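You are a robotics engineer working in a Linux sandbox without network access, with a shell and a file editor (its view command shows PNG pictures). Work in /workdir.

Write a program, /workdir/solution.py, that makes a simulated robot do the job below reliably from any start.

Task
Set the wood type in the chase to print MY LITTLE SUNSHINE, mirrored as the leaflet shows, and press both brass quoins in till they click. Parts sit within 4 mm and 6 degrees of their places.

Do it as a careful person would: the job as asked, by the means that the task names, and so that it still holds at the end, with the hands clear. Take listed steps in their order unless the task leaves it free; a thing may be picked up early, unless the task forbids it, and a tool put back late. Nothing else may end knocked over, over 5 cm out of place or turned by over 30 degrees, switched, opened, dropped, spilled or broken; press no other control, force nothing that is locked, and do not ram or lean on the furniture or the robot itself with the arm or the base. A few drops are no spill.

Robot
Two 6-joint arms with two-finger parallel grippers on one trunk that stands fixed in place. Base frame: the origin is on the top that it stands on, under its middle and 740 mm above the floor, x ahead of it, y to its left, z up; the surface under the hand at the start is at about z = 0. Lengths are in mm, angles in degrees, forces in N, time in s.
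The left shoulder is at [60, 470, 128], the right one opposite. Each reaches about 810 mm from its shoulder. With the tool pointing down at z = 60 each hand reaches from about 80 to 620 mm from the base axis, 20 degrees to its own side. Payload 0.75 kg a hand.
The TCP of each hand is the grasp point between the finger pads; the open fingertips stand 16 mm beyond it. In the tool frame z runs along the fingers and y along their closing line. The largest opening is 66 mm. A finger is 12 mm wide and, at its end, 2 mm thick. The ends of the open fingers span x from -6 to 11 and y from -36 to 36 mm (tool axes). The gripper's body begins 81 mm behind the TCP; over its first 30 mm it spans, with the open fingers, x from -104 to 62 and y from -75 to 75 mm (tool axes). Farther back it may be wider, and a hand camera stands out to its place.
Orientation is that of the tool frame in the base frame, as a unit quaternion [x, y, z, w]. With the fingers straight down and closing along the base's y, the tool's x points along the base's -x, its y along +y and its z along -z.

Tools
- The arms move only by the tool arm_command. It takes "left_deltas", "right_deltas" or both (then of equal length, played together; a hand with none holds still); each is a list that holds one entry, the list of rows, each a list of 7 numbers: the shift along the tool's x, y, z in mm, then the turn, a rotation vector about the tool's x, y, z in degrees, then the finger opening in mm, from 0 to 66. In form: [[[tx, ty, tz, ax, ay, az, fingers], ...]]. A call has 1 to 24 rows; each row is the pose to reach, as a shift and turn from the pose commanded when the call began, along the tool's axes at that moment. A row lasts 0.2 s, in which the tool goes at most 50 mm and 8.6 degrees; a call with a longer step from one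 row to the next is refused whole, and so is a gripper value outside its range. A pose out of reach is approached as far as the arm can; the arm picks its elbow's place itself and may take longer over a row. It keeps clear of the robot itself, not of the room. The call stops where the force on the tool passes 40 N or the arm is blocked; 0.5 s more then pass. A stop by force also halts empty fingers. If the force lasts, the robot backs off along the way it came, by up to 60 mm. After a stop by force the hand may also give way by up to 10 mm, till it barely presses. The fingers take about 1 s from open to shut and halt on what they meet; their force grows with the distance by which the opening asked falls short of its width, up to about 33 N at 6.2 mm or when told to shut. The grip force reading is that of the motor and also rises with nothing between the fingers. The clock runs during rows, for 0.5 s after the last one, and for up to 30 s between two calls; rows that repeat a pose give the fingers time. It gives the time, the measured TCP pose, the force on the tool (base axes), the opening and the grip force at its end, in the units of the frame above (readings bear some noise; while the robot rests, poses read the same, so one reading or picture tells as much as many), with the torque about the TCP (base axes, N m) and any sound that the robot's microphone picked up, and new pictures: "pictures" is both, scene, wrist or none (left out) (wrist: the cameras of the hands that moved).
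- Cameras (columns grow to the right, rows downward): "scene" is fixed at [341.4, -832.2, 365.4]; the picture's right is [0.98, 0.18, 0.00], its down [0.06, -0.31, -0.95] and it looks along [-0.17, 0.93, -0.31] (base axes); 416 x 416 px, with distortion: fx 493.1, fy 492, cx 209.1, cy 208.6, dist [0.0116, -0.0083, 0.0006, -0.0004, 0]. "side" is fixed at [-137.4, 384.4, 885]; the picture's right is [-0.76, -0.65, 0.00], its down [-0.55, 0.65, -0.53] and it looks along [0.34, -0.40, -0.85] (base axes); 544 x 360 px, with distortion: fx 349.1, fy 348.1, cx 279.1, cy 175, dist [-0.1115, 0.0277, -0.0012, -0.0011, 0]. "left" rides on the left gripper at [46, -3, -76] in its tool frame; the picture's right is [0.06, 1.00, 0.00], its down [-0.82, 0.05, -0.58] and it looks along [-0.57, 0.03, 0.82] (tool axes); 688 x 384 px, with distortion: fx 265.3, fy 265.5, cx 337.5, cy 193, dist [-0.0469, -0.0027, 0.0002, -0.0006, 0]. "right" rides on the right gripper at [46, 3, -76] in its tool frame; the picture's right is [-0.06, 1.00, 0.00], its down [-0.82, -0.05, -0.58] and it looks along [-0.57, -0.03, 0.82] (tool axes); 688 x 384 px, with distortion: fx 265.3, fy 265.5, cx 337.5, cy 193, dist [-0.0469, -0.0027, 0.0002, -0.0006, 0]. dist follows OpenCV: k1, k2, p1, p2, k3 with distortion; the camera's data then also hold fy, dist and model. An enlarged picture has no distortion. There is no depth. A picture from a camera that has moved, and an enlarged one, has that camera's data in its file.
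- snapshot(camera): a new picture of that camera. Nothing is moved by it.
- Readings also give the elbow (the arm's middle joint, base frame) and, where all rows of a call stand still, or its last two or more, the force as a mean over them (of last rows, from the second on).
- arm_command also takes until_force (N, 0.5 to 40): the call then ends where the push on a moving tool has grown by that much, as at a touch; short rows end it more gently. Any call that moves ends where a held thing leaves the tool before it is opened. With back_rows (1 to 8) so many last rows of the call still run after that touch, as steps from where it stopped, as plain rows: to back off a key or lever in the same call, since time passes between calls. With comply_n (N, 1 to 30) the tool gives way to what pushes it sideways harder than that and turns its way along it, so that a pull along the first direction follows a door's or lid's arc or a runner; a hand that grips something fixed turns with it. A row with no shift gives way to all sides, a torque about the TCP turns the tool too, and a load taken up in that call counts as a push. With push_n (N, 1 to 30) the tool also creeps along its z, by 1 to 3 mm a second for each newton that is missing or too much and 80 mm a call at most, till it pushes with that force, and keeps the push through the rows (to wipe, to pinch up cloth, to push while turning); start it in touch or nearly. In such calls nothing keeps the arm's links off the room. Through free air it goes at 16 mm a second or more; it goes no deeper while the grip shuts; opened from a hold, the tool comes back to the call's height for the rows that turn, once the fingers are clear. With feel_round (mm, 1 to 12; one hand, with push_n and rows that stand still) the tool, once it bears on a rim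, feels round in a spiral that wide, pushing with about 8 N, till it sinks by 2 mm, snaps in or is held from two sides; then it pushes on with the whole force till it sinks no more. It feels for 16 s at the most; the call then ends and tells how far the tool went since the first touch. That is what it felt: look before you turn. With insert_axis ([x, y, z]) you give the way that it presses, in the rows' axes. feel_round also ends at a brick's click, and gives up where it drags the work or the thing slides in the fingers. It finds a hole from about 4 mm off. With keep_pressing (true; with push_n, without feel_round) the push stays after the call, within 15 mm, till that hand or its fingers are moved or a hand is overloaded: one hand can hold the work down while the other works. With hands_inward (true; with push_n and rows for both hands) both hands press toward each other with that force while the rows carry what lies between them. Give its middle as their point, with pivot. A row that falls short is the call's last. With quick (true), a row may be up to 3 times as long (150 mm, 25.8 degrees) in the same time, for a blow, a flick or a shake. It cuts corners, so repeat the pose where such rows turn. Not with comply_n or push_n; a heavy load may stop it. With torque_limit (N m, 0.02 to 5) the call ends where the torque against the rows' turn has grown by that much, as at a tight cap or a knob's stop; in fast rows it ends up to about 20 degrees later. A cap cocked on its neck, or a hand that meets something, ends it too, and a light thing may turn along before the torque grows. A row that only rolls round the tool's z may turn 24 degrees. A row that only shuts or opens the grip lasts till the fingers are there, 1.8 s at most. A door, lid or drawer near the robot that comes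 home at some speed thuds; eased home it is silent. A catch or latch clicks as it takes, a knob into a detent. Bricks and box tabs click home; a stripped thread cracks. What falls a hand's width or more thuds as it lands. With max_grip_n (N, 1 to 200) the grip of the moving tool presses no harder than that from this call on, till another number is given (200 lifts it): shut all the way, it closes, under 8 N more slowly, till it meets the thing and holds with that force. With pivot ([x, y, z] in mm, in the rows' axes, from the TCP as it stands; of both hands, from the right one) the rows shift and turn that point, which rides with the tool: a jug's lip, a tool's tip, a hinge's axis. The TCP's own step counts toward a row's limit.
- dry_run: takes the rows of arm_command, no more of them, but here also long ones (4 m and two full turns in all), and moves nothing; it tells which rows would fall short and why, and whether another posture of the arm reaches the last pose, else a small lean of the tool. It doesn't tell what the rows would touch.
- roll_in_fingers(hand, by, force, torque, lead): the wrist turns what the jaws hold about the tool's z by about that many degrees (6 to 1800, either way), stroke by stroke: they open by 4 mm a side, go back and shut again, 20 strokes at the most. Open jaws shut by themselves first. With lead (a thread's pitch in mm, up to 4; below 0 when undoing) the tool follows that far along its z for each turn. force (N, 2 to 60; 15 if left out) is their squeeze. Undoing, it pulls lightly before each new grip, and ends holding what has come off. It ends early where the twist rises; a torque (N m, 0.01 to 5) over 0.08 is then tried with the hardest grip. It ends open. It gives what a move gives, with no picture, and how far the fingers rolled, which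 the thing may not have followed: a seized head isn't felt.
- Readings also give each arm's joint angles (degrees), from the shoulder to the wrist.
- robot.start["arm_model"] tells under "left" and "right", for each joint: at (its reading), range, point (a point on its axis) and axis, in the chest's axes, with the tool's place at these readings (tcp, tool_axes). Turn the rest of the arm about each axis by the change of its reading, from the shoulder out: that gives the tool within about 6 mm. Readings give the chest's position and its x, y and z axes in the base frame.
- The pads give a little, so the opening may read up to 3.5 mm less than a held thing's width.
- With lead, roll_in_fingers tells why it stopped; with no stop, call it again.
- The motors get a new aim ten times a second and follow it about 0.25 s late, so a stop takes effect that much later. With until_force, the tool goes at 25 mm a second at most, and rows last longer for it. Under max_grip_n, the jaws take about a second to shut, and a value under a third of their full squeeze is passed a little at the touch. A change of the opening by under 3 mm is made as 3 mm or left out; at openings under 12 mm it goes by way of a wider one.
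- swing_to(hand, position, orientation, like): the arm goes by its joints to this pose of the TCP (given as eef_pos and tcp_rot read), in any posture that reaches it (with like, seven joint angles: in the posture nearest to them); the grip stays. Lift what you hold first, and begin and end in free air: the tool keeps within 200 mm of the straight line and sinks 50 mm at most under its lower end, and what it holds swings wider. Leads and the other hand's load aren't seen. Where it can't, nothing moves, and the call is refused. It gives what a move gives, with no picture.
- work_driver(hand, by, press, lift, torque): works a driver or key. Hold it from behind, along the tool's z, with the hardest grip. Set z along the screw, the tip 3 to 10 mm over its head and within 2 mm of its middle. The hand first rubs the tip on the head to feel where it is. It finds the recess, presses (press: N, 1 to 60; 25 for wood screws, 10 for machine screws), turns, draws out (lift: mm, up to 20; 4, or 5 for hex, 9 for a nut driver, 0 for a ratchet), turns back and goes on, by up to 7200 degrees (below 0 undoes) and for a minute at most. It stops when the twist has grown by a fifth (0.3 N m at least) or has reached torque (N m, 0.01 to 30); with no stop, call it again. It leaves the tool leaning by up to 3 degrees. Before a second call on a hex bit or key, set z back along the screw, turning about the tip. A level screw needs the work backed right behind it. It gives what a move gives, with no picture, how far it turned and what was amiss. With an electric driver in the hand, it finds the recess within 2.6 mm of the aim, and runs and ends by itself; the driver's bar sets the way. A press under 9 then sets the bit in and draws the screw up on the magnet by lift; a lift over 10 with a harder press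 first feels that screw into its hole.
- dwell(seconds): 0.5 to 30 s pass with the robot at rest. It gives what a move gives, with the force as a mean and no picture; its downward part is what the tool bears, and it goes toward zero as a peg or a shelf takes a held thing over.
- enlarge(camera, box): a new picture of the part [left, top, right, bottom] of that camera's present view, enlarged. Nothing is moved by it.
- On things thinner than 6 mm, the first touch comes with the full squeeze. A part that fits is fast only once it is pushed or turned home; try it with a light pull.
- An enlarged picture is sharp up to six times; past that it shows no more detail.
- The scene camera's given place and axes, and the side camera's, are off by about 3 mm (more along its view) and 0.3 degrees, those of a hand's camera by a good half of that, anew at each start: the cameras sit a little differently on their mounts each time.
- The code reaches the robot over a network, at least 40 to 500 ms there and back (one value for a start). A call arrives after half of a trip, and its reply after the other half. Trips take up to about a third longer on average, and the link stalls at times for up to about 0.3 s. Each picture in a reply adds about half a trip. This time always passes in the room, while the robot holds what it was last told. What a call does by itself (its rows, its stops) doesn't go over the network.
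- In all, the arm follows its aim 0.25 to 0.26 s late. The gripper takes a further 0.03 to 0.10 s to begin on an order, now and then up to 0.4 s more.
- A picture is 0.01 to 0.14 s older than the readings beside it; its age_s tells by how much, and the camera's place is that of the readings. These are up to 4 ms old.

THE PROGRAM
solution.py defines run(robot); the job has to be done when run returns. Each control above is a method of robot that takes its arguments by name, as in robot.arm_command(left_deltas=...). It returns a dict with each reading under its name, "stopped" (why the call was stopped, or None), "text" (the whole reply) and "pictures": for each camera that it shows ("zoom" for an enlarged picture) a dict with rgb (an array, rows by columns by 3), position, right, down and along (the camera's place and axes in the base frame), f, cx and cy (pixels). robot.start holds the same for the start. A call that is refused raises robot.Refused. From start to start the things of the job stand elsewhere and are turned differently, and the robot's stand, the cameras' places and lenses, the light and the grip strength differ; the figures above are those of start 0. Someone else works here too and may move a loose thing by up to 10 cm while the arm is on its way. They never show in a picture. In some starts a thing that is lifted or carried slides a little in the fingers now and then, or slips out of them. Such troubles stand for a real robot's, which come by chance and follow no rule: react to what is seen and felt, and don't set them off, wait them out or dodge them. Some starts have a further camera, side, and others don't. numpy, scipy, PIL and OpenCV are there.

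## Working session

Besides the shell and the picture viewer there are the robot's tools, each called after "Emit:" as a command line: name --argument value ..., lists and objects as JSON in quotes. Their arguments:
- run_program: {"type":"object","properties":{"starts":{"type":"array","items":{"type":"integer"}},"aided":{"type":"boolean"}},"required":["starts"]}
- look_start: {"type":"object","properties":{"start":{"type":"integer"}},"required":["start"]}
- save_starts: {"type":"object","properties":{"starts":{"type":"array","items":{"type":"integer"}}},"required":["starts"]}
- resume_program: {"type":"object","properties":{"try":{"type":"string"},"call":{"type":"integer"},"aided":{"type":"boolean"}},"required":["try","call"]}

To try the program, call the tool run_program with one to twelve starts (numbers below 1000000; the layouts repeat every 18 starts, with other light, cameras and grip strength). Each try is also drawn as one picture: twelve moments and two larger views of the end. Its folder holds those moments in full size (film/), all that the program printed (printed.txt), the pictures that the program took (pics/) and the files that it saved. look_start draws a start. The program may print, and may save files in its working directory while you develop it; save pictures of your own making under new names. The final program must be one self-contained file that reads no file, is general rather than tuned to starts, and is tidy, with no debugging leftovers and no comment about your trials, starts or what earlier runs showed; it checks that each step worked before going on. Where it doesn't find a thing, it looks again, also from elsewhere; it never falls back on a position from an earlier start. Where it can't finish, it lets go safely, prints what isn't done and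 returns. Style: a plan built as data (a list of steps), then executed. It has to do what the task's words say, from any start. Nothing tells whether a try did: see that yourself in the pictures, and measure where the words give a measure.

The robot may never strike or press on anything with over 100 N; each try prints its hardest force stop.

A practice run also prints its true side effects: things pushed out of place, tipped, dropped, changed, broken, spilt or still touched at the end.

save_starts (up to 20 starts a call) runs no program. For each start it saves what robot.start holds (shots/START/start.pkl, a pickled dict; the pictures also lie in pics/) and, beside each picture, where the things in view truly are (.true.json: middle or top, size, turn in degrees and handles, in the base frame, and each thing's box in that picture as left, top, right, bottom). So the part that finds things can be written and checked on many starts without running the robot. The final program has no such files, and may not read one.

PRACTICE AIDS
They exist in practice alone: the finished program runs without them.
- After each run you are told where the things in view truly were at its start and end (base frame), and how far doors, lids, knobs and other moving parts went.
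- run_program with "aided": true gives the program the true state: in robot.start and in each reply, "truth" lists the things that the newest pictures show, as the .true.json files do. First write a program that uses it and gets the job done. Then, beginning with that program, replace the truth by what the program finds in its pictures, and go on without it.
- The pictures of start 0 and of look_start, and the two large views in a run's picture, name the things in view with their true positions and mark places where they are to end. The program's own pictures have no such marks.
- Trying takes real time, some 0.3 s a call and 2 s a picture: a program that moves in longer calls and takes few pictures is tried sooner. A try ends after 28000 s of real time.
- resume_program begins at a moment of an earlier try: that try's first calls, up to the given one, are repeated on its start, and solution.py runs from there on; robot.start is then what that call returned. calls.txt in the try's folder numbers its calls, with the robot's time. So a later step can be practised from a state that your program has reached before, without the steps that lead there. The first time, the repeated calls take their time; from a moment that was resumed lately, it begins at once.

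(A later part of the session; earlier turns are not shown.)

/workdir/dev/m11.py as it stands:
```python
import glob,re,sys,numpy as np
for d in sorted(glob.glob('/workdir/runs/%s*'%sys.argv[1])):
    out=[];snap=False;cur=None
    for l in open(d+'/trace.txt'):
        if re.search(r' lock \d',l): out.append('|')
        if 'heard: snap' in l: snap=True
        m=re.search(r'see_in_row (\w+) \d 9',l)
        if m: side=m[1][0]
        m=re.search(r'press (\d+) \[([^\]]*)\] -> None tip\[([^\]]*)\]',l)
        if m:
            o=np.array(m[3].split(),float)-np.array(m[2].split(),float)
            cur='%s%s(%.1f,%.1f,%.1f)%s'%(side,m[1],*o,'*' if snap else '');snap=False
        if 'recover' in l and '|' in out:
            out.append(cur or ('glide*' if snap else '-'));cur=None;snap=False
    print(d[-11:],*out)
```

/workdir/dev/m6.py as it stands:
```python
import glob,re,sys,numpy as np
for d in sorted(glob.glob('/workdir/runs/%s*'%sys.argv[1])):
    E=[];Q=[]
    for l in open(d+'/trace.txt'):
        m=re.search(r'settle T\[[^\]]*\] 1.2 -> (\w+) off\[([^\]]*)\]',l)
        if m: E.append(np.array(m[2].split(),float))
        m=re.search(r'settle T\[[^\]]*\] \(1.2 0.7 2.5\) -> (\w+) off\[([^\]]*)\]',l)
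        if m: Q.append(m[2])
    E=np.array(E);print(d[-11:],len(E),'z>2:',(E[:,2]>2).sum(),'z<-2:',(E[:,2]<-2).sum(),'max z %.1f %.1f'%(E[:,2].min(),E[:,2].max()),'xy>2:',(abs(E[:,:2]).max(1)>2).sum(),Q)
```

Emit:
run_program --starts '[70,81,84,74,77,78]'

```text
start 70: the program ran to its end; ended at 1769 s after 873 calls; force stops 0; side effects: none; picture: runs/027_start70/film.png
truly, at the start (base frame, mm): letter m type block middle [270.0, -208.0, 19.0], turned -118.0 degrees; letter y type block middle [466.0, -215.0, 19.0], turned -150.0 degrees; blank spacing block middle [108.0, -141.0, 10.0], turned 146.0 degrees; letter l type block middle [327.0, 367.0, 7.0], turned -126.0 degrees; letter i type block middle [149.0, 164.0, 12.0], turned 179.0 degrees; letter t type block middle [246.0, -384.0, 12.0], turned 102.0 degrees; letter t type block middle [430.0, 97.0, 19.0], turned -127.0 degrees; letter l type block middle [310.0, 310.0, 19.0], turned -103.0 degrees; letter e type block middle [310.0, -145.0, 19.0], turned 96.0 degrees; letter s type block middle [332.0, 21.0, 19.0], turned -164.0 degrees; letter u type block middle [178.0, 300.0, 19.0], turned -179.0 degrees; letter n type block middle [347.0, -388.0, 12.0], turned 30.0 degrees; letter s type block middle [389.0, -43.0, 19.0], turned 142.0 degrees; letter h type block middle [224.0, 279.0, 19.0], turned -12.0 degrees; letter i type block middle [371.0, 82.0, 19.0], turned -34.0 degrees; letter n type block middle [143.0, -193.0, 9.0], turned 140.0 degrees
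truly, at the end (base frame, mm): letter m type block middle [274.0, -92.0, 22.0], turned -90.0 degrees; letter y type block middle [275.0, -74.0, 22.0], turned -90.0 degrees; blank spacing block middle [275.0, -58.0, 20.0], turned 90.0 degrees; letter l type block middle [275.0, 14.0, 22.0], turned -90.0 degrees; letter i type block middle [227.0, -16.0, 22.0], turned -90.0 degrees; letter t type block middle [275.0, -1.0, 22.0], turned -90.0 degrees; letter t type block middle [275.0, -17.0, 22.0], turned -90.0 degrees; letter l type block middle [275.0, -44.0, 22.0], turned -90.0 degrees; letter e type block middle [274.0, 29.0, 22.0], turned -90.0 degrees; letter s type block middle [227.0, -94.0, 22.0], turned 90.0 degrees; letter u type block middle [227.0, -79.0, 22.0], turned -90.0 degrees; letter n type block middle [227.0, -62.0, 22.0], turned -90.0 degrees; letter s type block middle [227.0, -46.0, 22.0], turned 90.0 degrees; letter h type block middle [227.0, -30.0, 22.0], turned 90.0 degrees; letter i type block middle [274.0, -31.0, 22.0], turned -90.0 degrees; letter n type block middle [227.0, -1.0, 22.0], turned 90.0 degrees
All steps are done.

start 81: the program ran to its end; ended at 1936 s after 1205 calls; force stops 0; side effects: none; picture: runs/027_start81/film.png
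truly, at the start (base frame, mm): letter m type block middle [225.0, -150.0, 19.0], turned 92.0 degrees; letter y type block middle [427.0, 112.0, 19.0], turned -144.0 degrees; blank spacing block middle [392.0, -357.0, 10.0], turned 106.0 degrees; letter l type block middle [197.0, 245.0, 19.0], turned -113.0 degrees; letter i type block middle [225.0, 357.0, 6.0], turned 44.0 degrees; letter t type block middle [302.0, -257.0, 19.0], turned 28.0 degrees; letter t type block middle [407.0, 32.0, 19.0], turned -168.0 degrees; letter l type block middle [133.0, 234.0, 11.0], turned -116.0 degrees; letter e type block middle [334.0, -89.0, 19.0], turned -46.0 degrees; letter s type block middle [449.0, -34.0, 19.0], turned -120.0 degrees; letter u type block middle [357.0, 360.0, 12.0], turned 148.0 degrees; letter n type block middle [159.0, -359.0, 9.0], turned -66.0 degrees; letter s type block middle [394.0, -26.0, 19.0], turned -110.0 degrees; letter h type block middle [140.0, 260.0, 9.0], turned -148.0 degrees; letter i type block middle [345.0, 152.0, 19.0], turned -18.0 degrees; letter n type block middle [307.0, -364.0, 9.0], turned -67.0 degrees
truly, at the end (base frame, mm): letter m type block middle [275.0, -93.0, 22.0], turned -90.0 degrees; letter y type block middle [275.0, -75.0, 22.0], turned -90.0 degrees; blank spacing block middle [275.0, -59.0, 20.0], turned 90.0 degrees; letter l type block middle [275.0, -45.0, 22.0], turned -90.0 degrees; letter i type block middle [227.0, -17.0, 22.0], turned 90.0 degrees; letter t type block middle [275.0, -2.0, 22.0], turned -90.0 degrees; letter t type block middle [275.0, -18.0, 22.0], turned -90.0 degrees; letter l type block middle [275.0, 13.0, 22.0], turned -90.0 degrees; letter e type block middle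 [276.0, 28.0, 22.0], turned -90.0 degrees; letter s type block middle [227.0, -47.0, 22.0], turned -90.0 degrees; letter u type block middle [227.0, -80.0, 22.0], turned -90.0 degrees; letter n type block middle [227.0, -63.0, 22.0], turned 90.0 degrees; letter s type block middle [227.0, -95.0, 22.0], turned 90.0 degrees; letter h type block middle [228.0, -31.0, 22.0], turned -90.0 degrees; letter i type block middle [275.0, -32.0, 22.0], turned -90.0 degrees; letter n type block middle [228.0, -2.0, 22.0], turned -90.0 degrees
A move was stopped and is begun anew: out of reach
A move was stopped and is begun anew: out of reach
All steps are done.

start 84: the program ran to its end; ended at 2157 s after 1230 calls; force stops 0; side effects: none; picture: runs/027_start84/film.png
truly, at the start (base frame, mm): letter m type block middle [136.0, -158.0, 10.0], turned 157.0 degrees; letter y type block middle [355.0, 23.0, 19.0], turned -62.0 degrees; blank spacing block middle [69.0, -131.0, 10.0], turned 124.0 degrees; letter l type block middle [272.0, 196.0, 19.0], turned -113.0 degrees; letter i type block middle [375.0, 305.0, 19.0], turned -121.0 degrees; letter t type block middle [262.0, -329.0, 19.0], turned -164.0 degrees; letter t type block middle [420.0, 33.0, 19.0], turned -99.0 degrees; letter l type block middle [133.0, 258.0, 7.0], turned 7.0 degrees; letter e type block middle [322.0, -187.0, 19.0], turned 17.0 degrees; letter s type block middle [437.0, -160.0, 19.0], turned 146.0 degrees; letter u type block middle [133.0, 167.0, 8.0], turned -61.0 degrees; letter n type block middle [387.0, -269.0, 19.0], turned 139.0 degrees; letter s type block middle [369.0, 118.0, 19.0], turned 175.0 degrees; letter h type block middle [335.0, 290.0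, 19.0], turned 123.0 degrees; letter i type block middle [444.0, 165.0, 19.0], turned 112.0 degrees; letter n type block middle [173.0, -307.0, 19.0], turned -98.0 degrees
truly, at the end (base frame, mm): letter m type block middle [275.0, -91.0, 22.0], turned -90.0 degrees; letter y type block middle [275.0, -72.0, 22.0], turned -90.0 degrees; blank spacing block middle [274.0, -56.0, 20.0], turned 90.0 degrees; letter l type block middle [275.0, -42.0, 22.0], turned -90.0 degrees; letter i type block middle [227.0, -14.0, 22.0], turned 90.0 degrees; letter t type block middle [275.0, 1.0, 22.0], turned -90.0 degrees; letter t type block middle [275.0, -15.0, 22.0], turned -90.0 degrees; letter l type block middle [275.0, 16.0, 22.0], turned -90.0 degrees; letter e type block middle [275.0, 30.0, 22.0], turned -90.0 degrees; letter s type block middle [227.0, -93.0, 22.0], turned 90.0 degrees; letter u type block middle [227.0, -77.0, 22.0], turned -90.0 degrees; letter n type block middle [227.0, 0.0, 22.0], turned 90.0 degrees; letter s type block middle [227.0, -45.0, 22.0], turned -90.0 degrees; letter h type block middle [227.0, -29.0, 22.0], turned -90.0 degrees; letter i type block middle [275.0, -29.0, 22.0], turned -90.0 degrees; letter n type block middle [227.0, -61.0, 22.0], turned -90.0 degrees
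All steps are done.

start 74: the program ran to its end; ended at 1393 s after 808 calls; force stops 0; side effects: none; picture: runs/027_start74/film.png
truly, at the start (base frame, mm): letter m type block middle [118.0, -105.0, 12.0], turned 118.0 degrees; letter y type block middle [501.0, -186.0, 19.0], turned 166.0 degrees; blank spacing block middle [269.0, -276.0, 17.0], turned 64.0 degrees; letter l type block middle [339.0, 309.0, 12.0], turned 17.0 degrees; letter i type block middle [482.0, 241.0, 19.0], turned -120.0 degrees; letter t type block middle [445.0, -349.0, 19.0], turned -144.0 degrees; letter t type block middle [510.0, 15.0, 19.0], turned 22.0 degrees; letter l type block middle [524.0, 200.0, 19.0], turned -41.0 degrees; letter e type block middle [362.0, -195.0, 19.0], turned -170.0 degrees; letter s type block middle [417.0, -135.0, 19.0], turned 60.0 degrees; letter u type block middle [439.0, 259.0, 19.0], turned 157.0 degrees; letter n type block middle [316.0, -285.0, 19.0], turned -132.0 degrees; letter s type block middle [458.0, 19.0, 19.0], turned 171.0 degrees; letter h type block middle [233.0, 274.0, 19.0], turned 100.0 degrees; letter i type block middle [497.0, 109.0, 19.0], turned 157.0 degrees; letter n type block middle [74.0, -123.0, 12.0], turned -88.0 degrees
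truly, at the end (base frame, mm): letter m type block middle [324.0, -141.0, 22.0], turned -90.0 degrees; letter y type block middle [324.0, -122.0, 22.0], turned -90.0 degrees; blank spacing block middle [324.0, -106.0, 20.0], turned 90.0 degrees; letter l type block middle [324.0, -34.0, 22.0], turned -90.0 degrees; letter i type block middle [277.0, -64.0, 22.0], turned 90.0 degrees; letter t type block middle [324.0, -49.0, 22.0], turned -90.0 degrees; letter t type block middle [324.0, -65.0, 22.0], turned -90.0 degrees; letter l type block middle [324.0, -92.0, 22.0], turned -90.0 degrees; letter e type block middle [324.0, -18.0, 22.0], turned -89.0 degrees; letter s type block middle [276.0, -143.0, 22.0], turned -90.0 degrees; letter u type block middle [276.0, -127.0, 22.0], turned -90.0 degrees; letter n type block middle [276.0, -111.0, 22.0], turned 90.0 degrees; letter s type block middle [277.0, -95.0, 22.0], turned 90.0 degrees; letter h type block middle [277.0, -79.0, 22.0], turned -90.0 degrees; letter i type block middle [324.0, -79.0, 22.0], turned -90.0 degrees; letter n type block middle [277.0, -50.0, 22.0], turned 90.0 degrees
All steps are done.

start 77: the program ran to its end; ended at 1597 s after 834 calls; force stops 0; side effects: none; picture: runs/027_start77/film.png
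truly, at the start (base frame, mm): letter m type block middle [319.0, -328.0, 19.0], turned -55.0 degrees; letter y type block middle [409.0, -212.0, 19.0], turned 99.0 degrees; blank spacing block middle [189.0, -357.0, 10.0], turned -69.0 degrees; letter l type block middle [406.0, 314.0, 19.0], turned -12.0 degrees; letter i type block middle [280.0, 257.0, 19.0], turned -76.0 degrees; letter t type block middle [369.0, -319.0, 19.0], turned 95.0 degrees; letter t type block middle [427.0, 216.0, 19.0], turned -52.0 degrees; letter l type block middle [237.0, 244.0, 19.0], turned -112.0 degrees; letter e type block middle [460.0, -61.0, 19.0], turned -26.0 degrees; letter s type block middle [455.0, 45.0, 19.0], turned 151.0 degrees; letter u type block middle [138.0, 320.0, 8.0], turned -19.0 degrees; letter n type block middle [104.0, -181.0, 12.0], turned -44.0 degrees; letter s type block middle [365.0, 107.0, 19.0], turned -164.0 degrees; letter h type block middle [218.0, 360.0, 12.0], turned 157.0 degrees; letter i type block middle [408.0, 103.0, 19.0], turned 82.0 degrees; letter n type block middle [238.0, -328.0, 19.0], turned 86.0 degrees
truly, at the end (base frame, mm): letter m type block middle [275.0, -92.0, 22.0], turned -90.0 degrees; letter y type block middle [275.0, -74.0, 22.0], turned -90.0 degrees; blank spacing block middle [274.0, -58.0, 20.0], turned -90.0 degrees; letter l type block middle [275.0, 14.0, 22.0], turned -90.0 degrees; letter i type block middle [226.0, -16.0, 22.0], turned -90.0 degrees; letter t type block middle [275.0, -1.0, 22.0], turned -90.0 degrees; letter t type block middle [275.0, -17.0, 22.0], turned -90.0 degrees; letter l type block middle [275.0, -44.0, 22.0], turned -90.0 degrees; letter e type block middle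 [275.0, 29.0, 22.0], turned -90.0 degrees; letter s type block middle [227.0, -46.0, 22.0], turned -90.0 degrees; letter u type block middle [226.0, -79.0, 22.0], turned -90.0 degrees; letter n type block middle [226.0, -62.0, 22.0], turned -90.0 degrees; letter s type block middle [227.0, -94.0, 22.0], turned -90.0 degrees; letter h type block middle [226.0, -30.0, 22.0], turned 90.0 degrees; letter i type block middle [275.0, -31.0, 22.0], turned 90.0 degrees; letter n type block middle [227.0, -1.0, 22.0], turned -90.0 degrees
All steps are done.

start 78: the program ran to its end; ended at 1541 s after 774 calls; force stops 0; side effects: none; picture: runs/027_start78/film.png
truly, at the start (base frame, mm): letter m type block middle [192.0, -315.0, 19.0], turned 1.0 degrees; letter y type block middle [356.0, 5.0, 19.0], turned 59.0 degrees; blank spacing block middle [7.0, -99.0, 10.0], turned -84.0 degrees; letter l type block middle [268.0, 317.0, 19.0], turned -36.0 degrees; letter i type block middle [243.0, 359.0, 12.0], turned -155.0 degrees; letter t type block middle [326.0, -269.0, 19.0], turned 145.0 degrees; letter t type block middle [420.0, 201.0, 19.0], turned 93.0 degrees; letter l type block middle [206.0, 132.0, 19.0], turned -81.0 degrees; letter e type block middle [423.0, -31.0, 19.0], turned 26.0 degrees; letter s type block middle [422.0, -86.0, 19.0], turned 168.0 degrees; letter u type block middle [178.0, 247.0, 19.0], turned 25.0 degrees; letter n type block middle [241.0, -360.0, 12.0], turned 144.0 degrees; letter s type block middle [383.0, -39.0, 19.0], turned 51.0 degrees; letter h type block middle [398.0, 337.0, 19.0], turned -72.0 degrees; letter i type block middle [430.0, 135.0, 19.0], turned -4.0 degrees; letter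 n type block middle [267.0, -134.0, 19.0], turned 94.0 degrees
truly, at the end (base frame, mm): letter m type block middle [274.0, -92.0, 22.0], turned -90.0 degrees; letter y type block middle [274.0, -74.0, 22.0], turned -90.0 degrees; blank spacing block middle [274.0, -58.0, 20.0], turned -90.0 degrees; letter l type block middle [274.0, 14.0, 22.0], turned -90.0 degrees; letter i type block middle [226.0, -15.0, 22.0], turned -90.0 degrees; letter t type block middle [274.0, -17.0, 22.0], turned -90.0 degrees; letter t type block middle [274.0, -1.0, 22.0], turned -90.0 degrees; letter l type block middle [274.0, -44.0, 22.0], turned -90.0 degrees; letter e type block middle [274.0, 29.0, 22.0], turned -90.0 degrees; letter s type block middle [226.0, -46.0, 22.0], turned 90.0 degrees; letter u type block middle [226.0, -78.0, 22.0], turned -90.0 degrees; letter n type block middle [226.0, -1.0, 22.0], turned 90.0 degrees; letter s type block middle [225.0, -94.0, 22.0], turned -90.0 degrees; letter h type block middle [226.0, -30.0, 22.0], turned -90.0 degrees; letter i type block middle [274.0, -31.0, 22.0], turned -90.0 degrees; letter n type block middle [226.0, -62.0, 22.0], turned 90.0 degrees
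All steps are done.
```

```bash
cd /workdir; python dev/m11.py 027; python dev/m6.py 027; for r in runs/027_*; do echo $r; grep -E "=== step|end wall" $r/trace.txt | awk '{if ($2-t>115) printf "%s(%d) ", n,$2-t; t=$2; n=$5":"$7}'; echo; done
```

```text
027_start70 | l17(-0.5,-0.9,-1.7)* | l17(-0.3,0.1,-0.8)*
027_start74 | r17(0.5,1.0,-0.9)* | r22(0.0,-0.1,-1.1)*
027_start77 | l12(-0.4,0.8,-2.1)* | l17(0.1,0.8,-1.6)*
027_start78 | r22(0.1,1.0,-2.6)* | r22(0.3,1.7,-2.4)*
027_start81 | l27(0.1,-1.0,-1.6) glide* | l27(-0.4,-1.2,-1.0) l12(-0.5,0.1,-1.2)*
027_start84 | r12(0.6,0.7,-1.0)* | r17(0.3,0.8,-2.7)*
027_start70 30 z>2: 0 z<-2: 0 max z -1.3 1.2 xy>2: 0 ['-0.2  0.7  2. ', '-0.6  0.3  0.9']
027_start74 29 z>2: 1 z<-2: 0 max z -1.9 2.8 xy>2: 0 ['-0.3 -0.  -1. ', '-0.4 -0.1 -0.3']
027_start77 28 z>2: 1 z<-2: 0 max z -1.4 2.1 xy>2: 0 ['-0.5  0.7 -0.7', '-0.6 -0.1  0. ']
027_start78 25 z>2: 0 z<-2: 0 max z -1.2 1.1 xy>2: 0 ['-0.1 -0.6 -0.7', ' 0.4  0.2 -0.4']
027_start81 35 z>2: 0 z<-2: 0 max z -1.2 1.3 xy>2: 0 [' 0.2  0.1 -2.3', ' 0.6 -0.5 -2.4']
027_start84 29 z>2: 0 z<-2: 0 max z -1.2 1.4 xy>2: 0 ['-0.4 -0.2  1. ', '-0.2 -0.6 -1.8']
runs/027_start70
0:the(124) 1:the(126) 4:blank(297) 22:the(117) 
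runs/027_start74
0:the(119) 
runs/027_start77
0:the(128) 1:the(121) 4:blank(128) 12:U(127) 22:the(140) 
runs/027_start78
0:the(133) 1:the(159) 4:blank(132) 22:the(124) 
runs/027_start81
1:the(140) 15:H(549) 
runs/027_start84
2:M(115) 8:T(968) 
```

```bash
cd /workdir; awk '/=== step 8 /,/=== step 9 /' runs/027_start84/trace.txt | grep -vE "glide|settle|-> \(None V\)" | cut -c1-175 | awk 'NR<=22'; echo ...;  awk '/=== step 8 /,/=== step 9 /' runs/027_start84/trace.txt | grep -E "survey|turn_puz|pick|identify ->|<T " | cut -c1-175 | head -50; sed -n '1,/=== step 2 /p' runs/027_start84/trace.txt | grep -E "<(T|I|L|Y) " | cut -c1-170
```

```text
 299  503.2  === step 8 set T in row 1 wall 483
 299  503.2  set_part 0 6
 299  503.2   next_move <T [128.6 258.1   7.1] tilt90 yaw100 h s0.78 m0.97> T[268.5   0.9  20.7] -> <left ax[-0. -0. -1.] z[-0.9  0.3  0. ] o35 site[207.5 174.7  15. ]>  
 299  503.2   pick <T [128.6 258.1   7.1] tilt90 yaw100 h s0.78 m0.97> <left ax[-0. -0. -1.] z[-0.9  0.3  0. ] o35 site[207.5 174.7  15. ]>
 301  508.0    observe left [128.6 258.1   7.1] <T [128.6 258.1   7.1] tilt90 yaw100 h s0.78 m0.97> -> (<T [129.3 257.4   7.9] tilt90 yaw100 h s0.97 m0.00> V)  
 306  515.6   pick -> True  
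 306  515.6   put_down <left ax[-0. -0. -1.] z[-0.9  0.3  0. ] o35 site[207.5 174.7  15. ]>
 308  518.9    measure_held left -> None <T [ 2.9  0.1 18.4] tilt90 yaw-0 h s1.00 m0.00> rot[  0.3 -22.6  -0.2] 
 316  528.9    observe left [207.5 174.7  15. ] <T [207.5 174.7  15. ] tilt90 yaw150 h s1.00 m0.00> 14 -> (<T [208.  175.7  14.5] tilt90 yaw150 h s1.00 m0.00> V)  
 316  528.9   next_move <T [208.  175.7  14.5] tilt90 yaw150 h s1.00 m0.00> T[268.5   0.9  20.7] -> <left ax[0. 1. 0.] z[-0.7  0.  -0.8] o34 site[247.1 173.9  17.8]>  
 316  528.9   pick <T [208.  175.7  14.5] tilt90 yaw150 h s1.00 m0.00> <left ax[0. 1. 0.] z[-0.7  0.  -0.8] o34 site[247.1 173.9  17.8]>
 318  534.4    observe left [208.  175.7  14.5] <T [208.  175.7  14.5] tilt90 yaw150 h s1.00 m0.00> -> (<L [206.3 172.9  13.8] tilt90 yaw150 h s0.87 m0.94> V)  
 318  534.4   pick -> False  
 318  534.4   next_move <T [206.3 172.9  13.8] tilt90 yaw150 h s0.87 m0.94> T[268.5   0.9  20.7] -> <left ax[0. 1. 0.] z[-0.7  0.  -0.8] o34 site[247.1 173.9  17.8]>  
 318  534.4   pick <T [206.3 172.9  13.8] tilt90 yaw150 h s0.87 m0.94> <left ax[0. 1. 0.] z[-0.7  0.  -0.8] o34 site[247.1 173.9  17.8]>
 320  536.9    observe left [206.3 172.9  13.8] <T [206.3 172.9  13.8] tilt90 yaw150 h s0.87 m0.94> -> (<L [206.3 172.6  13.8] tilt90 yaw150 h s0.86 m0.94> V)  
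 320  536.9   pick -> False  
 320  536.9   next_move <T [206.3 172.6  13.8] tilt90 yaw150 h s0.86 m0.94> T[268.5   0.9  20.7] -> <left ax[0. 1. 0.] z[-0.9  0.  -0.3] o34 site[247.5 174.6  15. ]>  
 320  536.9   pick <T [206.3 172.6  13.8] tilt90 yaw150 h s0.86 m0.94> <left ax[0. 1. 0.] z[-0.9  0.  -0.3] o34 site[247.5 174.6  15. ]>
 322  540.5    observe left [206.3 172.6  13.8] <T [206.3 172.6  13.8] tilt90 yaw150 h s0.86 m0.94> -> (<L [207.2 174.2  13.9] tilt90 yaw150 h s0.87 m0.95> V)  
 322  540.5   pick -> False  
 322  540.5   next_move <T [207.2 174.2  13.9] tilt90 yaw150 h s0.87 m0.95> T[268.5   0.9  20.7] -> <left ax[0. 1. 0.] z[-0.9  0.  -0.3] o34 site[247.5 174.6  15. ]>  
...
 299  503.2   next_move <T [128.6 258.1   7.1] tilt90 yaw100 h s0.78 m0.97> T[268.5   0.9  20.7] -> <left ax[-0. -0. -1.] z[-0.9  0.3  0. ] o35 site[207.5 174.7  15. ]>  
 299  503.2   pick <T [128.6 258.1   7.1] tilt90 yaw100 h s0.78 m0.97> <left ax[-0. -0. -1.] z[-0.9  0.3  0. ] o35 site[207.5 174.7  15. ]>
 301  508.0    observe left [128.6 258.1   7.1] <T [128.6 258.1   7.1] tilt90 yaw100 h s0.78 m0.97> -> (<T [129.3 257.4   7.9] tilt90 yaw100 h s0.97 m0.00> V)  
 306  515.6   pick -> True  
 308  518.9    measure_held left -> None <T [ 2.9  0.1 18.4] tilt90 yaw-0 h s1.00 m0.00> rot[  0.3 -22.6  -0.2] 
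 316  528.9    observe left [207.5 174.7  15. ] <T [207.5 174.7  15. ] tilt90 yaw150 h s1.00 m0.00> 14 -> (<T [208.  175.7  14.5] tilt90 yaw150 h s1.00 m0.00> V)  
 316  528.9   next_move <T [208.  175.7  14.5] tilt90 yaw150 h s1.00 m0.00> T[268.5   0.9  20.7] -> <left ax[0. 1. 0.] z[-0.7  0.  -0.8] o34 site[247.1 173.9  17.8]>  
 316  528.9   pick <T [208.  175.7  14.5] tilt90 yaw150 h s1.00 m0.00> <left ax[0. 1. 0.] z[-0.7  0.  -0.8] o34 site[247.1 173.9  17.8]>
 318  534.4    observe left [208.  175.7  14.5] <T [208.  175.7  14.5] tilt90 yaw150 h s1.00 m0.00> -> (<L [206.3 172.9  13.8] tilt90 yaw150 h s0.87 m0.94> V)  
 318  534.4   pick -> False  
 318  534.4   next_move <T [206.3 172.9  13.8] tilt90 yaw150 h s0.87 m0.94> T[268.5   0.9  20.7] -> <left ax[0. 1. 0.] z[-0.7  0.  -0.8] o34 site[247.1 173.9  17.8]>  
 318  534.4   pick <T [206.3 172.9  13.8] tilt90 yaw150 h s0.87 m0.94> <left ax[0. 1. 0.] z[-0.7  0.  -0.8] o34 site[247.1 173.9  17.8]>
 320  536.9    observe left [206.3 172.9  13.8] <T [206.3 172.9  13.8] tilt90 yaw150 h s0.87 m0.94> -> (<L [206.3 172.6  13.8] tilt90 yaw150 h s0.86 m0.94> V)  
 320  536.9   pick -> False  
 320  536.9   next_move <T [206.3 172.6  13.8] tilt90 yaw150 h s0.86 m0.94> T[268.5   0.9  20.7] -> <left ax[0. 1. 0.] z[-0.9  0.  -0.3] o34 site[247.5 174.6  15. ]>  
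 320  536.9   pick <T [206.3 172.6  13.8] tilt90 yaw150 h s0.86 m0.94> <left ax[0. 1. 0.] z[-0.9  0.  -0.3] o34 site[247.5 174.6  15. ]>
 322  540.5    observe left [206.3 172.6  13.8] <T [206.3 172.6  13.8] tilt90 yaw150 h s0.86 m0.94> -> (<L [207.2 174.2  13.9] tilt90 yaw150 h s0.87 m0.95> V)  
 322  540.5   pick -> False  
 322  540.5   next_move <T [207.2 174.2  13.9] tilt90 yaw150 h s0.87 m0.95> T[268.5   0.9  20.7] -> <left ax[0. 1. 0.] z[-0.9  0.  -0.3] o34 site[247.5 174.6  15. ]>  
 322  540.5   pick <T [207.2 174.2  13.9] tilt90 yaw150 h s0.87 m0.95> <left ax[0. 1. 0.] z[-0.9  0.  -0.3] o34 site[247.5 174.6  15. ]>
 324  543.7    observe left [207.2 174.2  13.9] <T [207.2 174.2  13.9] tilt90 yaw150 h s0.87 m0.95> -> (<L [207.3 174.2  14. ] tilt90 yaw150 h s0.86 m0.94> V)  
 324  543.7   pick -> False  
 324  543.7   next_move <T [207.3 174.2  14. ] tilt90 yaw150 h s0.86 m0.94> T[268.5   0.9  20.7] -> <left ax[0. 1. 0.] z[-1.  0.  0.] o34 site[247.5 174.6  15. ]>  
 324  543.7   pick <T [207.3 174.2  14. ] tilt90 yaw150 h s0.86 m0.94> <left ax[0. 1. 0.] z[-1.  0.  0.] o34 site[247.5 174.6  15. ]>
 326  547.1    observe left [207.3 174.2  14. ] <T [207.3 174.2  14. ] tilt90 yaw150 h s0.86 m0.94> -> (<T [207.3 174.5  14.5] tilt90 yaw150 h s0.94 m0.00> V)  
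 334  558.2   pick -> True  
 336  560.0    measure_held left -> None <T [ 1.7 -0.8 19.8] tilt87 yaw90 h s0.91 m0.00> rot[-0.4 -3.2 -0.1] 
 343  568.5    observe left [247.5 174.6  15. ] <T [247.5 174.6  15. ] tilt90 yaw150 h s0.91 m0.00> 14 -> (<T [246.3 175.7  14.5] tilt90 yaw150 h s0.90 m0.00> V)  
 343  568.5   next_move <T [246.3 175.7  14.5] tilt90 yaw150 h s0.90 m0.00> T[268.5   0.9  20.7] -> <left ax[0. 1. 0.] z[-0.7  0.  -0.8] o34 site[247.1 173.9  17.7]>  
 343  568.5   pick <T [246.3 175.7  14.5] tilt90 yaw150 h s0.90 m0.00> <left ax[0. 1. 0.] z[-0.7  0.  -0.8] o34 site[247.1 173.9  17.7]>
 345  573.1    observe left [246.3 175.7  14.5] <T [246.3 175.7  14.5] tilt90 yaw150 h s0.90 m0.00> -> (<L [245.3 174.   13.8] tilt90 yaw150 h s0.87 m0.95> V)  
 345  573.1   pick -> False  
 345  573.1   next_move <T [245.3 174.   13.8] tilt90 yaw150 h s0.87 m0.95> T[268.5   0.9  20.7] -> <left ax[0. 1. 0.] z[-0.7  0.  -0.8] o34 site[247.1 173.9  17.8]>  
 345  573.1   pick <T [245.3 174.   13.8] tilt90 yaw150 h s0.87 m0.95> <left ax[0. 1. 0.] z[-0.7  0.  -0.8] o34 site[247.1 173.9  17.8]>
 347  575.6    observe left [245.3 174.   13.8] <T [245.3 174.   13.8] tilt90 yaw150 h s0.87 m0.95> -> (<L [245.1 173.6  13.7] tilt90 yaw150 h s0.87 m0.95> V)  
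 347  575.6   pick -> False  
 347  575.6   next_move <T [245.1 173.6  13.7] tilt90 yaw150 h s0.87 m0.95> T[268.5   0.9  20.7] -> <left ax[-0. -1. -0.] z[-0.8  0.  -0.6] o34 site[207.3 214.1  17.8]>  
 347  575.6   pick <T [245.1 173.6  13.7] tilt90 yaw150 h s0.87 m0.95> <left ax[-0. -1. -0.] z[-0.8  0.  -0.6] o34 site[207.3 214.1  17.8]>
 350  583.1    observe left [245.1 173.6  13.7] <T [245.1 173.6  13.7] tilt90 yaw150 h s0.87 m0.95> -> (<T [246.5 175.5  14.5] tilt90 yaw150 h s0.94 m0.00> V)  
 356  591.8   pick -> True  
 358  596.5    measure_held left -> None <T [ 3.4 -0.8 18.4] tilt117 yaw-90 h s0.94 m0.00> rot[  0.1 -27.1  -0.4] 
 365  605.0    observe left [207.3 214.1  17.8] <T [207.3 214.1  17.8] tilt0 yaw120 h s0.94 m0.00> 14 -> (<I [212.2 217.3  17.5] tilt0 yaw-60 h s0.84 m0.91> V)  
 365  605.0   survey f [245.3 174.   13.8] 1
 384  648.2    identify -> (None False)  cpu2.4
 386  650.6    identify -> (None False)  
 388  655.0    identify -> (None False)  
 403  684.2    identify -> (None False)  cpu3.7
 412  706.6    identify -> (None False)  
 414  709.0    identify -> (None False)  cpu1.2
 426  738.5    identify -> (None False)  cpu2.9
  56  115.4    observe left [268.  203.5  15. ] -> (<L [266.5 194.1  17.8] tilt0 yaw-23 h s0.90 m0.97> V)  
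  62  125.4    observe left [355.   23.5  15. ] -> (<Y [349.4  22.2  17.4] tilt0 yaw28 h s0.97 m0.99> V)  
  65  125.4    observe left [451. 178.  15.] -> (<I [438.1 162.9  17.7] tilt0 yaw-158 h s0.86 m0.97> V)  
  67  125.4    observe left [422.5  29.5  15. ] -> (<T [413.9  31.6  17.4] tilt0 yaw-9 h s0.86 m0.99> V)  
  68  125.4    observe left [379.  314.5  15. ] -> (<I [369.9 303.1  17.6] tilt0 yaw-32 h s0.76 m0.98> V)  
  78  138.3    observe right [ 247.  -327.5   15. ] -> (<L [ 256.1 -330.1   17.4] tilt0 yaw108 h s0.87 m0.83> V)  cpu2.0
  97  176.1   observe left [131.5 256.6   7.7] <None [131.5 256.6   7.7] tilt0 yaw-172 h[20.6 22.2 15.2] s0.74 m0.00> -> (<L [128.6 258.1   7.1] tilt90 yaw100 h s0.78 m0.
  97  176.1  identify -> (<L [128.6 258.1   7.1] tilt90 yaw100 h s0.78 m0.97> False)  cpu2.8
```

```bash
cd /workdir; cat dev/v.py | head -30; python dev/v.py 027_start84 78 365 318; awk '/=== step 8 /,/=== step 9 /' runs/027_start84/trace.txt | grep -E "survey|turn_puz|pick|<T |<L |<I " | cut -c1-175 | tail -n +52 | head -40
```

```text
from rl import *
import sys,os
d=glob.glob('/workdir/runs/%s*'%sys.argv[1])[0];ns=list(map(int,sys.argv[2:]));V=rviews(d,ns);ims=[];S=int(os.environ.get('S',320))
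for n in ns:
    if n in V:
        im=V[n].rgb.copy();im=cv2.resize(im,None,fx=S/im.shape[1],fy=S/im.shape[1],interpolation=cv2.INTER_AREA);cv2.putText(im,str(n),(5,20),0,.6,(255,0,0),2);ims.append(im)
mont(ims,min(len(ims),1280//S))
 757 1428.0   next_move <T [207.9 214.2  17.8] tilt0 yaw120 h s0.94 m0.98> T[268.5   0.9  20.7] -> <left ax[0. 1. 0.] z[ 0.  0. -1.] o34 siteNone>  
 757 1428.0   pick <T [207.9 214.2  17.8] tilt0 yaw120 h s0.94 m0.98> <left ax[0. 1. 0.] z[ 0.  0. -1.] o34 siteNone>
 759 1437.9    observe left [207.9 214.2  17.8] <T [207.9 214.2  17.8] tilt0 yaw120 h s0.94 m0.98> -> (<L [207.1 214.3  17.8] tilt0 yaw120 h s0.89 m0.98> V)  
 759 1437.9   pick -> False  
 759 1437.9   next_move <T [207.1 214.3  17.8] tilt0 yaw120 h s0.89 m0.98> T[268.5   0.9  20.7] -> <left ax[0. 1. 0.] z[ 0.  0. -1.] o34 siteNone>  
 759 1437.9   pick <T [207.1 214.3  17.8] tilt0 yaw120 h s0.89 m0.98> <left ax[0. 1. 0.] z[ 0.  0. -1.] o34 siteNone>
 761 1440.2    observe left [207.1 214.3  17.8] <T [207.1 214.3  17.8] tilt0 yaw120 h s0.89 m0.98> -> (<L [207.2 214.2  17.8] tilt0 yaw120 h s0.89 m0.98> V)  
 761 1440.2   pick -> False  
 761 1440.2   next_move <T [ 256.1 -330.1   17.4] tilt0 yaw108 h s0.87 m0.83> T[268.5   0.9  20.7] -> <right ax[0. 1. 0.] z[ 0.  0. -1.] o34 siteNone>  
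 761 1440.2   pick <T [ 256.1 -330.1   17.4] tilt0 yaw108 h s0.87 m0.83> <right ax[0. 1. 0.] z[ 0.  0. -1.] o34 siteNone>
 764 1446.2    observe right [ 256.1 -330.1   17.4] <T [ 256.1 -330.1   17.4] tilt0 yaw108 h s0.87 m0.83> -> (<T [ 257.6 -329.5   18. ] tilt0 yaw-74 h s0.95 m0.91> V)  
 764 1446.2   pick -> False  
 764 1446.2   next_move <T [ 257.6 -329.5   18. ] tilt0 yaw-74 h s0.95 m0.91> T[268.5   0.9  20.7] -> <right ax[-0. -1. -0.] z[ 0.  0. -1.] o34 siteNone>  
 764 1446.2   pick <T [ 257.6 -329.5   18. ] tilt0 yaw-74 h s0.95 m0.91> <right ax[-0. -1. -0.] z[ 0.  0. -1.] o34 siteNone>
 766 1448.3    observe right [ 257.6 -329.5   18. ] <T [ 257.6 -329.5   18. ] tilt0 yaw-74 h s0.95 m0.91> -> (<T [ 257.6 -329.5   17.9] tilt0 yaw-74 h s0.95 m0.89> V)  
 771 1455.6   pick -> True  
 773 1459.5    measure_held right -> None <T [ 2.5 -0.9 16.4] tilt179 yaw-90 h s0.96 m0.81> rot[-0.3  0.4  0. ] 
 781 1472.1    check_set right 0 <T [268.   -0.7  22. ] tilt1 yaw-0 h s0.96 m0.81>
 782 1472.1     see_in_row right 0 6 -> <T [268.2   1.   20.9] tilt0 yaw-1 h s0.93 m0.97>  
```

View /workdir/dev/a.png

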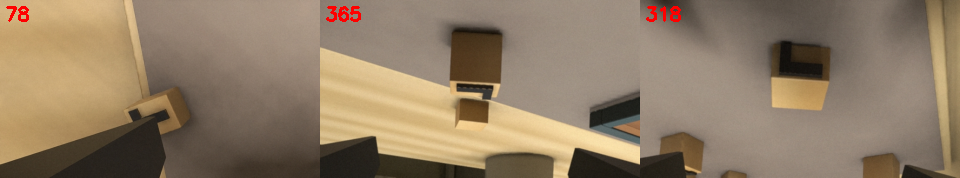

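```bash
cd /workdir; awk '/=== step 15 /,/=== step 16 /' runs/027_start81/trace.txt | grep -E "survey|turn_puz|pick|identify ->|<H |clear_hand|_move" | grep -v "measure_held" | cut -c1-200 | head -60; grep -n "clear_hand" runs/027_start81/trace.txt
```

```text
 518  845.2   turn_puzzles f 0
 518  845.2   survey f None 0
 590  973.4   turn_puzzles f 1
 590  973.4   survey f None 1
 597  979.1    identify -> (<None [ 207.5 -106.9   17.4] tilt0 yaw180 h[21.3 21.2 14.9] s0.86 m0.00> False)  
 614 1015.0    identify -> (None False)  
 616 1020.2    identify -> (None False)  
 635 1066.8    identify -> (None False)  
 660 1115.9    identify -> (None False)  
 674 1145.2    identify -> (None False)  cpu2.6
 676 1148.2    identify -> (None False)  cpu1.3
 678 1151.8    identify -> (None False)  
 694 1180.3    identify -> (None False)  
 702 1195.0   turn_puzzles f 2
 702 1195.0   identify -> (<None [ 207.5 -106.9   17.4] tilt0 yaw180 h[21.3 21.2 14.9] s0.86 m0.00> False)  
 702 1195.0   survey f None 2
 716 1217.0    identify -> (None False)  cpu1.0
 733 1241.6    identify -> (None False)  cpu1.8
 758 1271.4    identify -> (None False)  
 773 1297.7    identify -> (None False)  
 775 1300.0    identify -> (None False)  cpu1.6
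 777 1303.2    identify -> (None False)  cpu1.2
 779 1306.6    identify -> (None False)  cpu1.2
 783 1311.4   next_move <H [144.1 259.2   8.4] tilt90 yaw148 h s0.83 m0.91> T[226.7 -28.9  20.8] -> <left ax[-0. -1. -0.] z[-1.  0.  0.] o34 site[194.7 174.1  15.5]>  cpu1.2
 783 1311.4   pick <H [144.1 259.2   8.4] tilt90 yaw148 h s0.83 m0.91> <left ax[-0. -1. -0.] z[-1.  0.  0.] o34 site[194.7 174.1  15.5]>
 785 1319.2    observe left [144.1 259.2   8.4] <H [144.1 259.2   8.4] tilt90 yaw148 h s0.83 m0.91> -> (<H [145.1 260.7   8.2] tilt90 yaw148 h s0.95 m0.00> V)  
 791 1327.8   pick -> True  
 800 1338.2    observe left [194.7 174.1  15.5] <H [194.7 174.1  15.5] tilt90 yaw180 h s0.84 m0.00> 14 -> (<H [194.8 175.3  15.4] tilt90 yaw-180 h s1.00 m0.00> V)  
 800 1338.2   next_move <H [194.8 175.3  15.4] tilt90 yaw-180 h s1.00 m0.00> T[226.7 -28.9  20.8] -> <left ax[-0. -1. -0.] z[-0.8  0.  -0.6] o34 site[194.7 173.4  17.8]>  
 800 1338.2   pick <H [194.8 175.3  15.4] tilt90 yaw-180 h s1.00 m0.00> <left ax[-0. -1. -0.] z[-0.8  0.  -0.6] o34 site[194.7 173.4  17.8]>
 802 1341.4    observe left [194.8 175.3  15.4] <H [194.8 175.3  15.4] tilt90 yaw-180 h s1.00 m0.00> -> (<H [194.8 175.4  15.7] tilt90 yaw-180 h s0.95 m0.00> V)  
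 807 1348.8   pick -> True  
 816 1361.3    observe left [194.7 173.4  17.8] <H [194.7 173.4  17.8] tilt0 yaw120 h s0.92 m0.00> 14 -> (<H [196.7 172.   17.6] tilt0 yaw120 h s0.83 m0.95> V)  
 816 1361.3   next_move <H [196.7 172.   17.6] tilt0 yaw120 h s0.83 m0.95> T[226.7 -28.9  20.8] -> <left ax[-0. -1. -0.] z[ 0.  0. -1.] o34 siteNone>  
 816 1361.3   pick <H [196.7 172.   17.6] tilt0 yaw120 h s0.83 m0.95> <left ax[-0. -1. -0.] z[ 0.  0. -1.] o34 siteNone>
 818 1365.0    observe left [196.7 172.   17.6] <H [196.7 172.   17.6] tilt0 yaw120 h s0.83 m0.95> -> (<H [195.2 171.8  17.6] tilt0 yaw-61 h s0.89 m0.97> V)  
 824 1373.3   pick -> True  
 835 1394.2    check_set left 1 <H [227.7 -32.1  20.8] tilt0 yaw-0 h s0.81 m0.88>
 836 1394.2     see_in_row left 1 4 -> <H [226.1 -31.8  20.8] tilt0 yaw-0 h s0.81 m0.98>  
124: 177  307.7   clear_hand
154: 206  347.3   clear_hand
```

```bash
cd /workdir; f=runs/027_start81/trace.txt; grep -nE "observe.*\[ ?1[2-5][0-9]\.[0-9 ] +2[2-7][0-9]\." $f | cut -c1-230 | head -30; sed -n '118,126p;150,156p' $f | cut -c1-190; grep -E "loose" $f
```

```text
14:  56  113.0    observe left [146.5 242.5  15. ] -> (<None [136.7 232.7  11. ] tilt0 yaw153 h[14.  21.6 22.3] s0.99 m0.00> V)  
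20:  62  113.0    observe left [148. 259.  15.] -> (<None [143.5 259.6   8.6] tilt0 yaw-123 h[22.  21.4 16.8] s0.93 m0.00> V)  
43:  91  149.2    observe left [155.5 262.   15. ] -> (<None [144.9 260.5   8.6] tilt0 yaw147 h[21.3 21.8 17. ] s0.98 m0.00> V)  
46:  94  149.2    observe left [133. 232.  15.] -> (<None [137.9 233.2  11.3] tilt0 yaw152 h[13.9 21.4 22.8] s0.86 m0.00> V)  
77: 131  227.3   observe left [144.9 260.5   8.6] <None [144.9 260.5   8.6] tilt0 yaw147 h[21.3 21.8 17. ] s0.98 m0.00> -> (<None [145.9 260.2   8.7] tilt0 yaw147 h[21.3 21.7 17. ] s0.99 m0.00> V)  
78: 134  234.5   observe left [145.9 260.2   8.7] <None [145.9 260.2   8.7] tilt0 yaw147 h[21.3 21.7 17. ] s0.99 m0.00> -> (<None [143.4 261.4   8.4] tilt0 yaw147 h[21.3 21.7 16.9] s0.84 m0.00> V)  
79: 136  237.8   observe left [143.4 261.4   8.4] <None [143.4 261.4   8.4] tilt0 yaw147 h[21.3 21.7 16.9] s0.84 m0.00> -> (<None [141.3 260.4   8.8] tilt0 yaw147 h[21.7 20.6 17.4] s0.81 m0.00> V)  cpu1.0
80: 138  243.0   observe left [141.3 260.4   8.8] <None [141.3 260.4   8.8] tilt0 yaw147 h[21.7 20.6 17.4] s0.81 m0.00> -> (<None [141.  256.2  10. ] tilt0 yaw-123 h[21.3 21.4 20.1] s0.96 m0.00> V)  
81: 140  245.3   observe left [141.  256.2  10. ] <None [141.  256.2  10. ] tilt0 yaw-123 h[21.3 21.4 20.1] s0.96 m0.00> -> (<I [143.1 259.5  12.2] tilt83 yaw-33 h s0.82 m0.82> V)  
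84: 142  248.6   observe left [137.9 233.2  11.3] <None [137.9 233.2  11.3] tilt0 yaw152 h[13.9 21.4 22.8] s0.86 m0.00> -> (<L [135.9 233.1  11.1] tilt90 yaw121 h s0.93 m0.91> V)  
286: 318  540.1    observe left [135.9 233.1  11.1] <L [135.9 233.1  11.1] tilt90 yaw121 h s0.93 m0.91> -> (<L [137.6 233.5  11.2] tilt90 yaw135 h s1.00 m0.00> V)  
653: 720 1220.2     observe right [142.  242.5  15. ] -> (None V)  
715: 782 1311.4     observe left [145.  248.5  15. ] -> (<N [144.1 259.2   8.4] tilt90 yaw148 h s0.83 m0.91> V)  cpu2.1
719: 785 1319.2    observe left [144.1 259.2   8.4] <H [144.1 259.2   8.4] tilt90 yaw148 h s0.83 m0.91> -> (<H [145.1 260.7   8.2] tilt90 yaw148 h s0.95 m0.00> V)  
 171  300.8    settle T[429.8 109.4  35. ] 1.2 -> None off[ 0.2 -0.5 -0.1] 
 174  304.3    glide T[429.8 109.4  43. ] T[429.8 109.4  77.6] -> None off[ 0.7 -0.2  0.1] F[ 0.1  0.  -8.4] w21.1 
 174  304.3   pick -> True  
 174  304.3   insert <left ax[-0. -1. -0.] z[ 0.  0. -1.] o34 siteNone> 0
 176  307.7    measure_held left -> None <Y [ 1.3 -0.4 21.3] tilt179 yaw-90 h s0.86 m0.83> rot[-0.3  1.2  0.3] 
 177  307.7    see_chase left False -> T[250.5  -2.1  18.4] d[-0.5  0.   0.4 -0.2  0.5 -0. ] 
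 177  307.7   clear_hand
 177  307.7    recover
 179  309.0    measure_held left -> None <Y [ 1.3 -0.4 21.3] tilt179 yaw-90 h s0.83 m0.84> rot[-0.3  1.1  0.4] 
 202  339.3    settle T[274.5 -68.5  54.5] (1.2 1.5 2.5) -> None off[-0.3 -0.   0.7] 
 203  342.7    glide T[274.4 -68.6  46.5] T[279.9 -68.6  45.4] T[276.2 -68.6  40.1] T[273.6 -68.6  39.6] -> None off[0.5 0.3 0.2] F[ 13.  -32.    0.3] w21.1 
 204  344.6    glide T[273.5 -75.8  41.1] -> None off[ 1.   2.6 -0.3] F[-12.3  34.2  -1.1] w21.1 
 204  344.6    let_go left 33.99998558096929
 206  347.3   clear_hand
 206  347.3    recover
 207  348.1   survey f [275.  -75.7   0. ] 1
1205 1936.3  loose <None [ 207.5 -106.9   17.4] tilt0 yaw180 h[21.3 21.2 14.9] s0.86 m0.00>
1205 1936.3  loose <A [323.5 213.9  17.8] tilt0 yaw2 h s0.95 m0.98>
1205 1936.3  loose <R [383.4 267.7  17.6] tilt0 yaw-4 h s0.98 m0.98>
1205 1936.3  loose <O [383.5 155.4  17.3] tilt0 yaw-179 h s0.90 m0.98>
```

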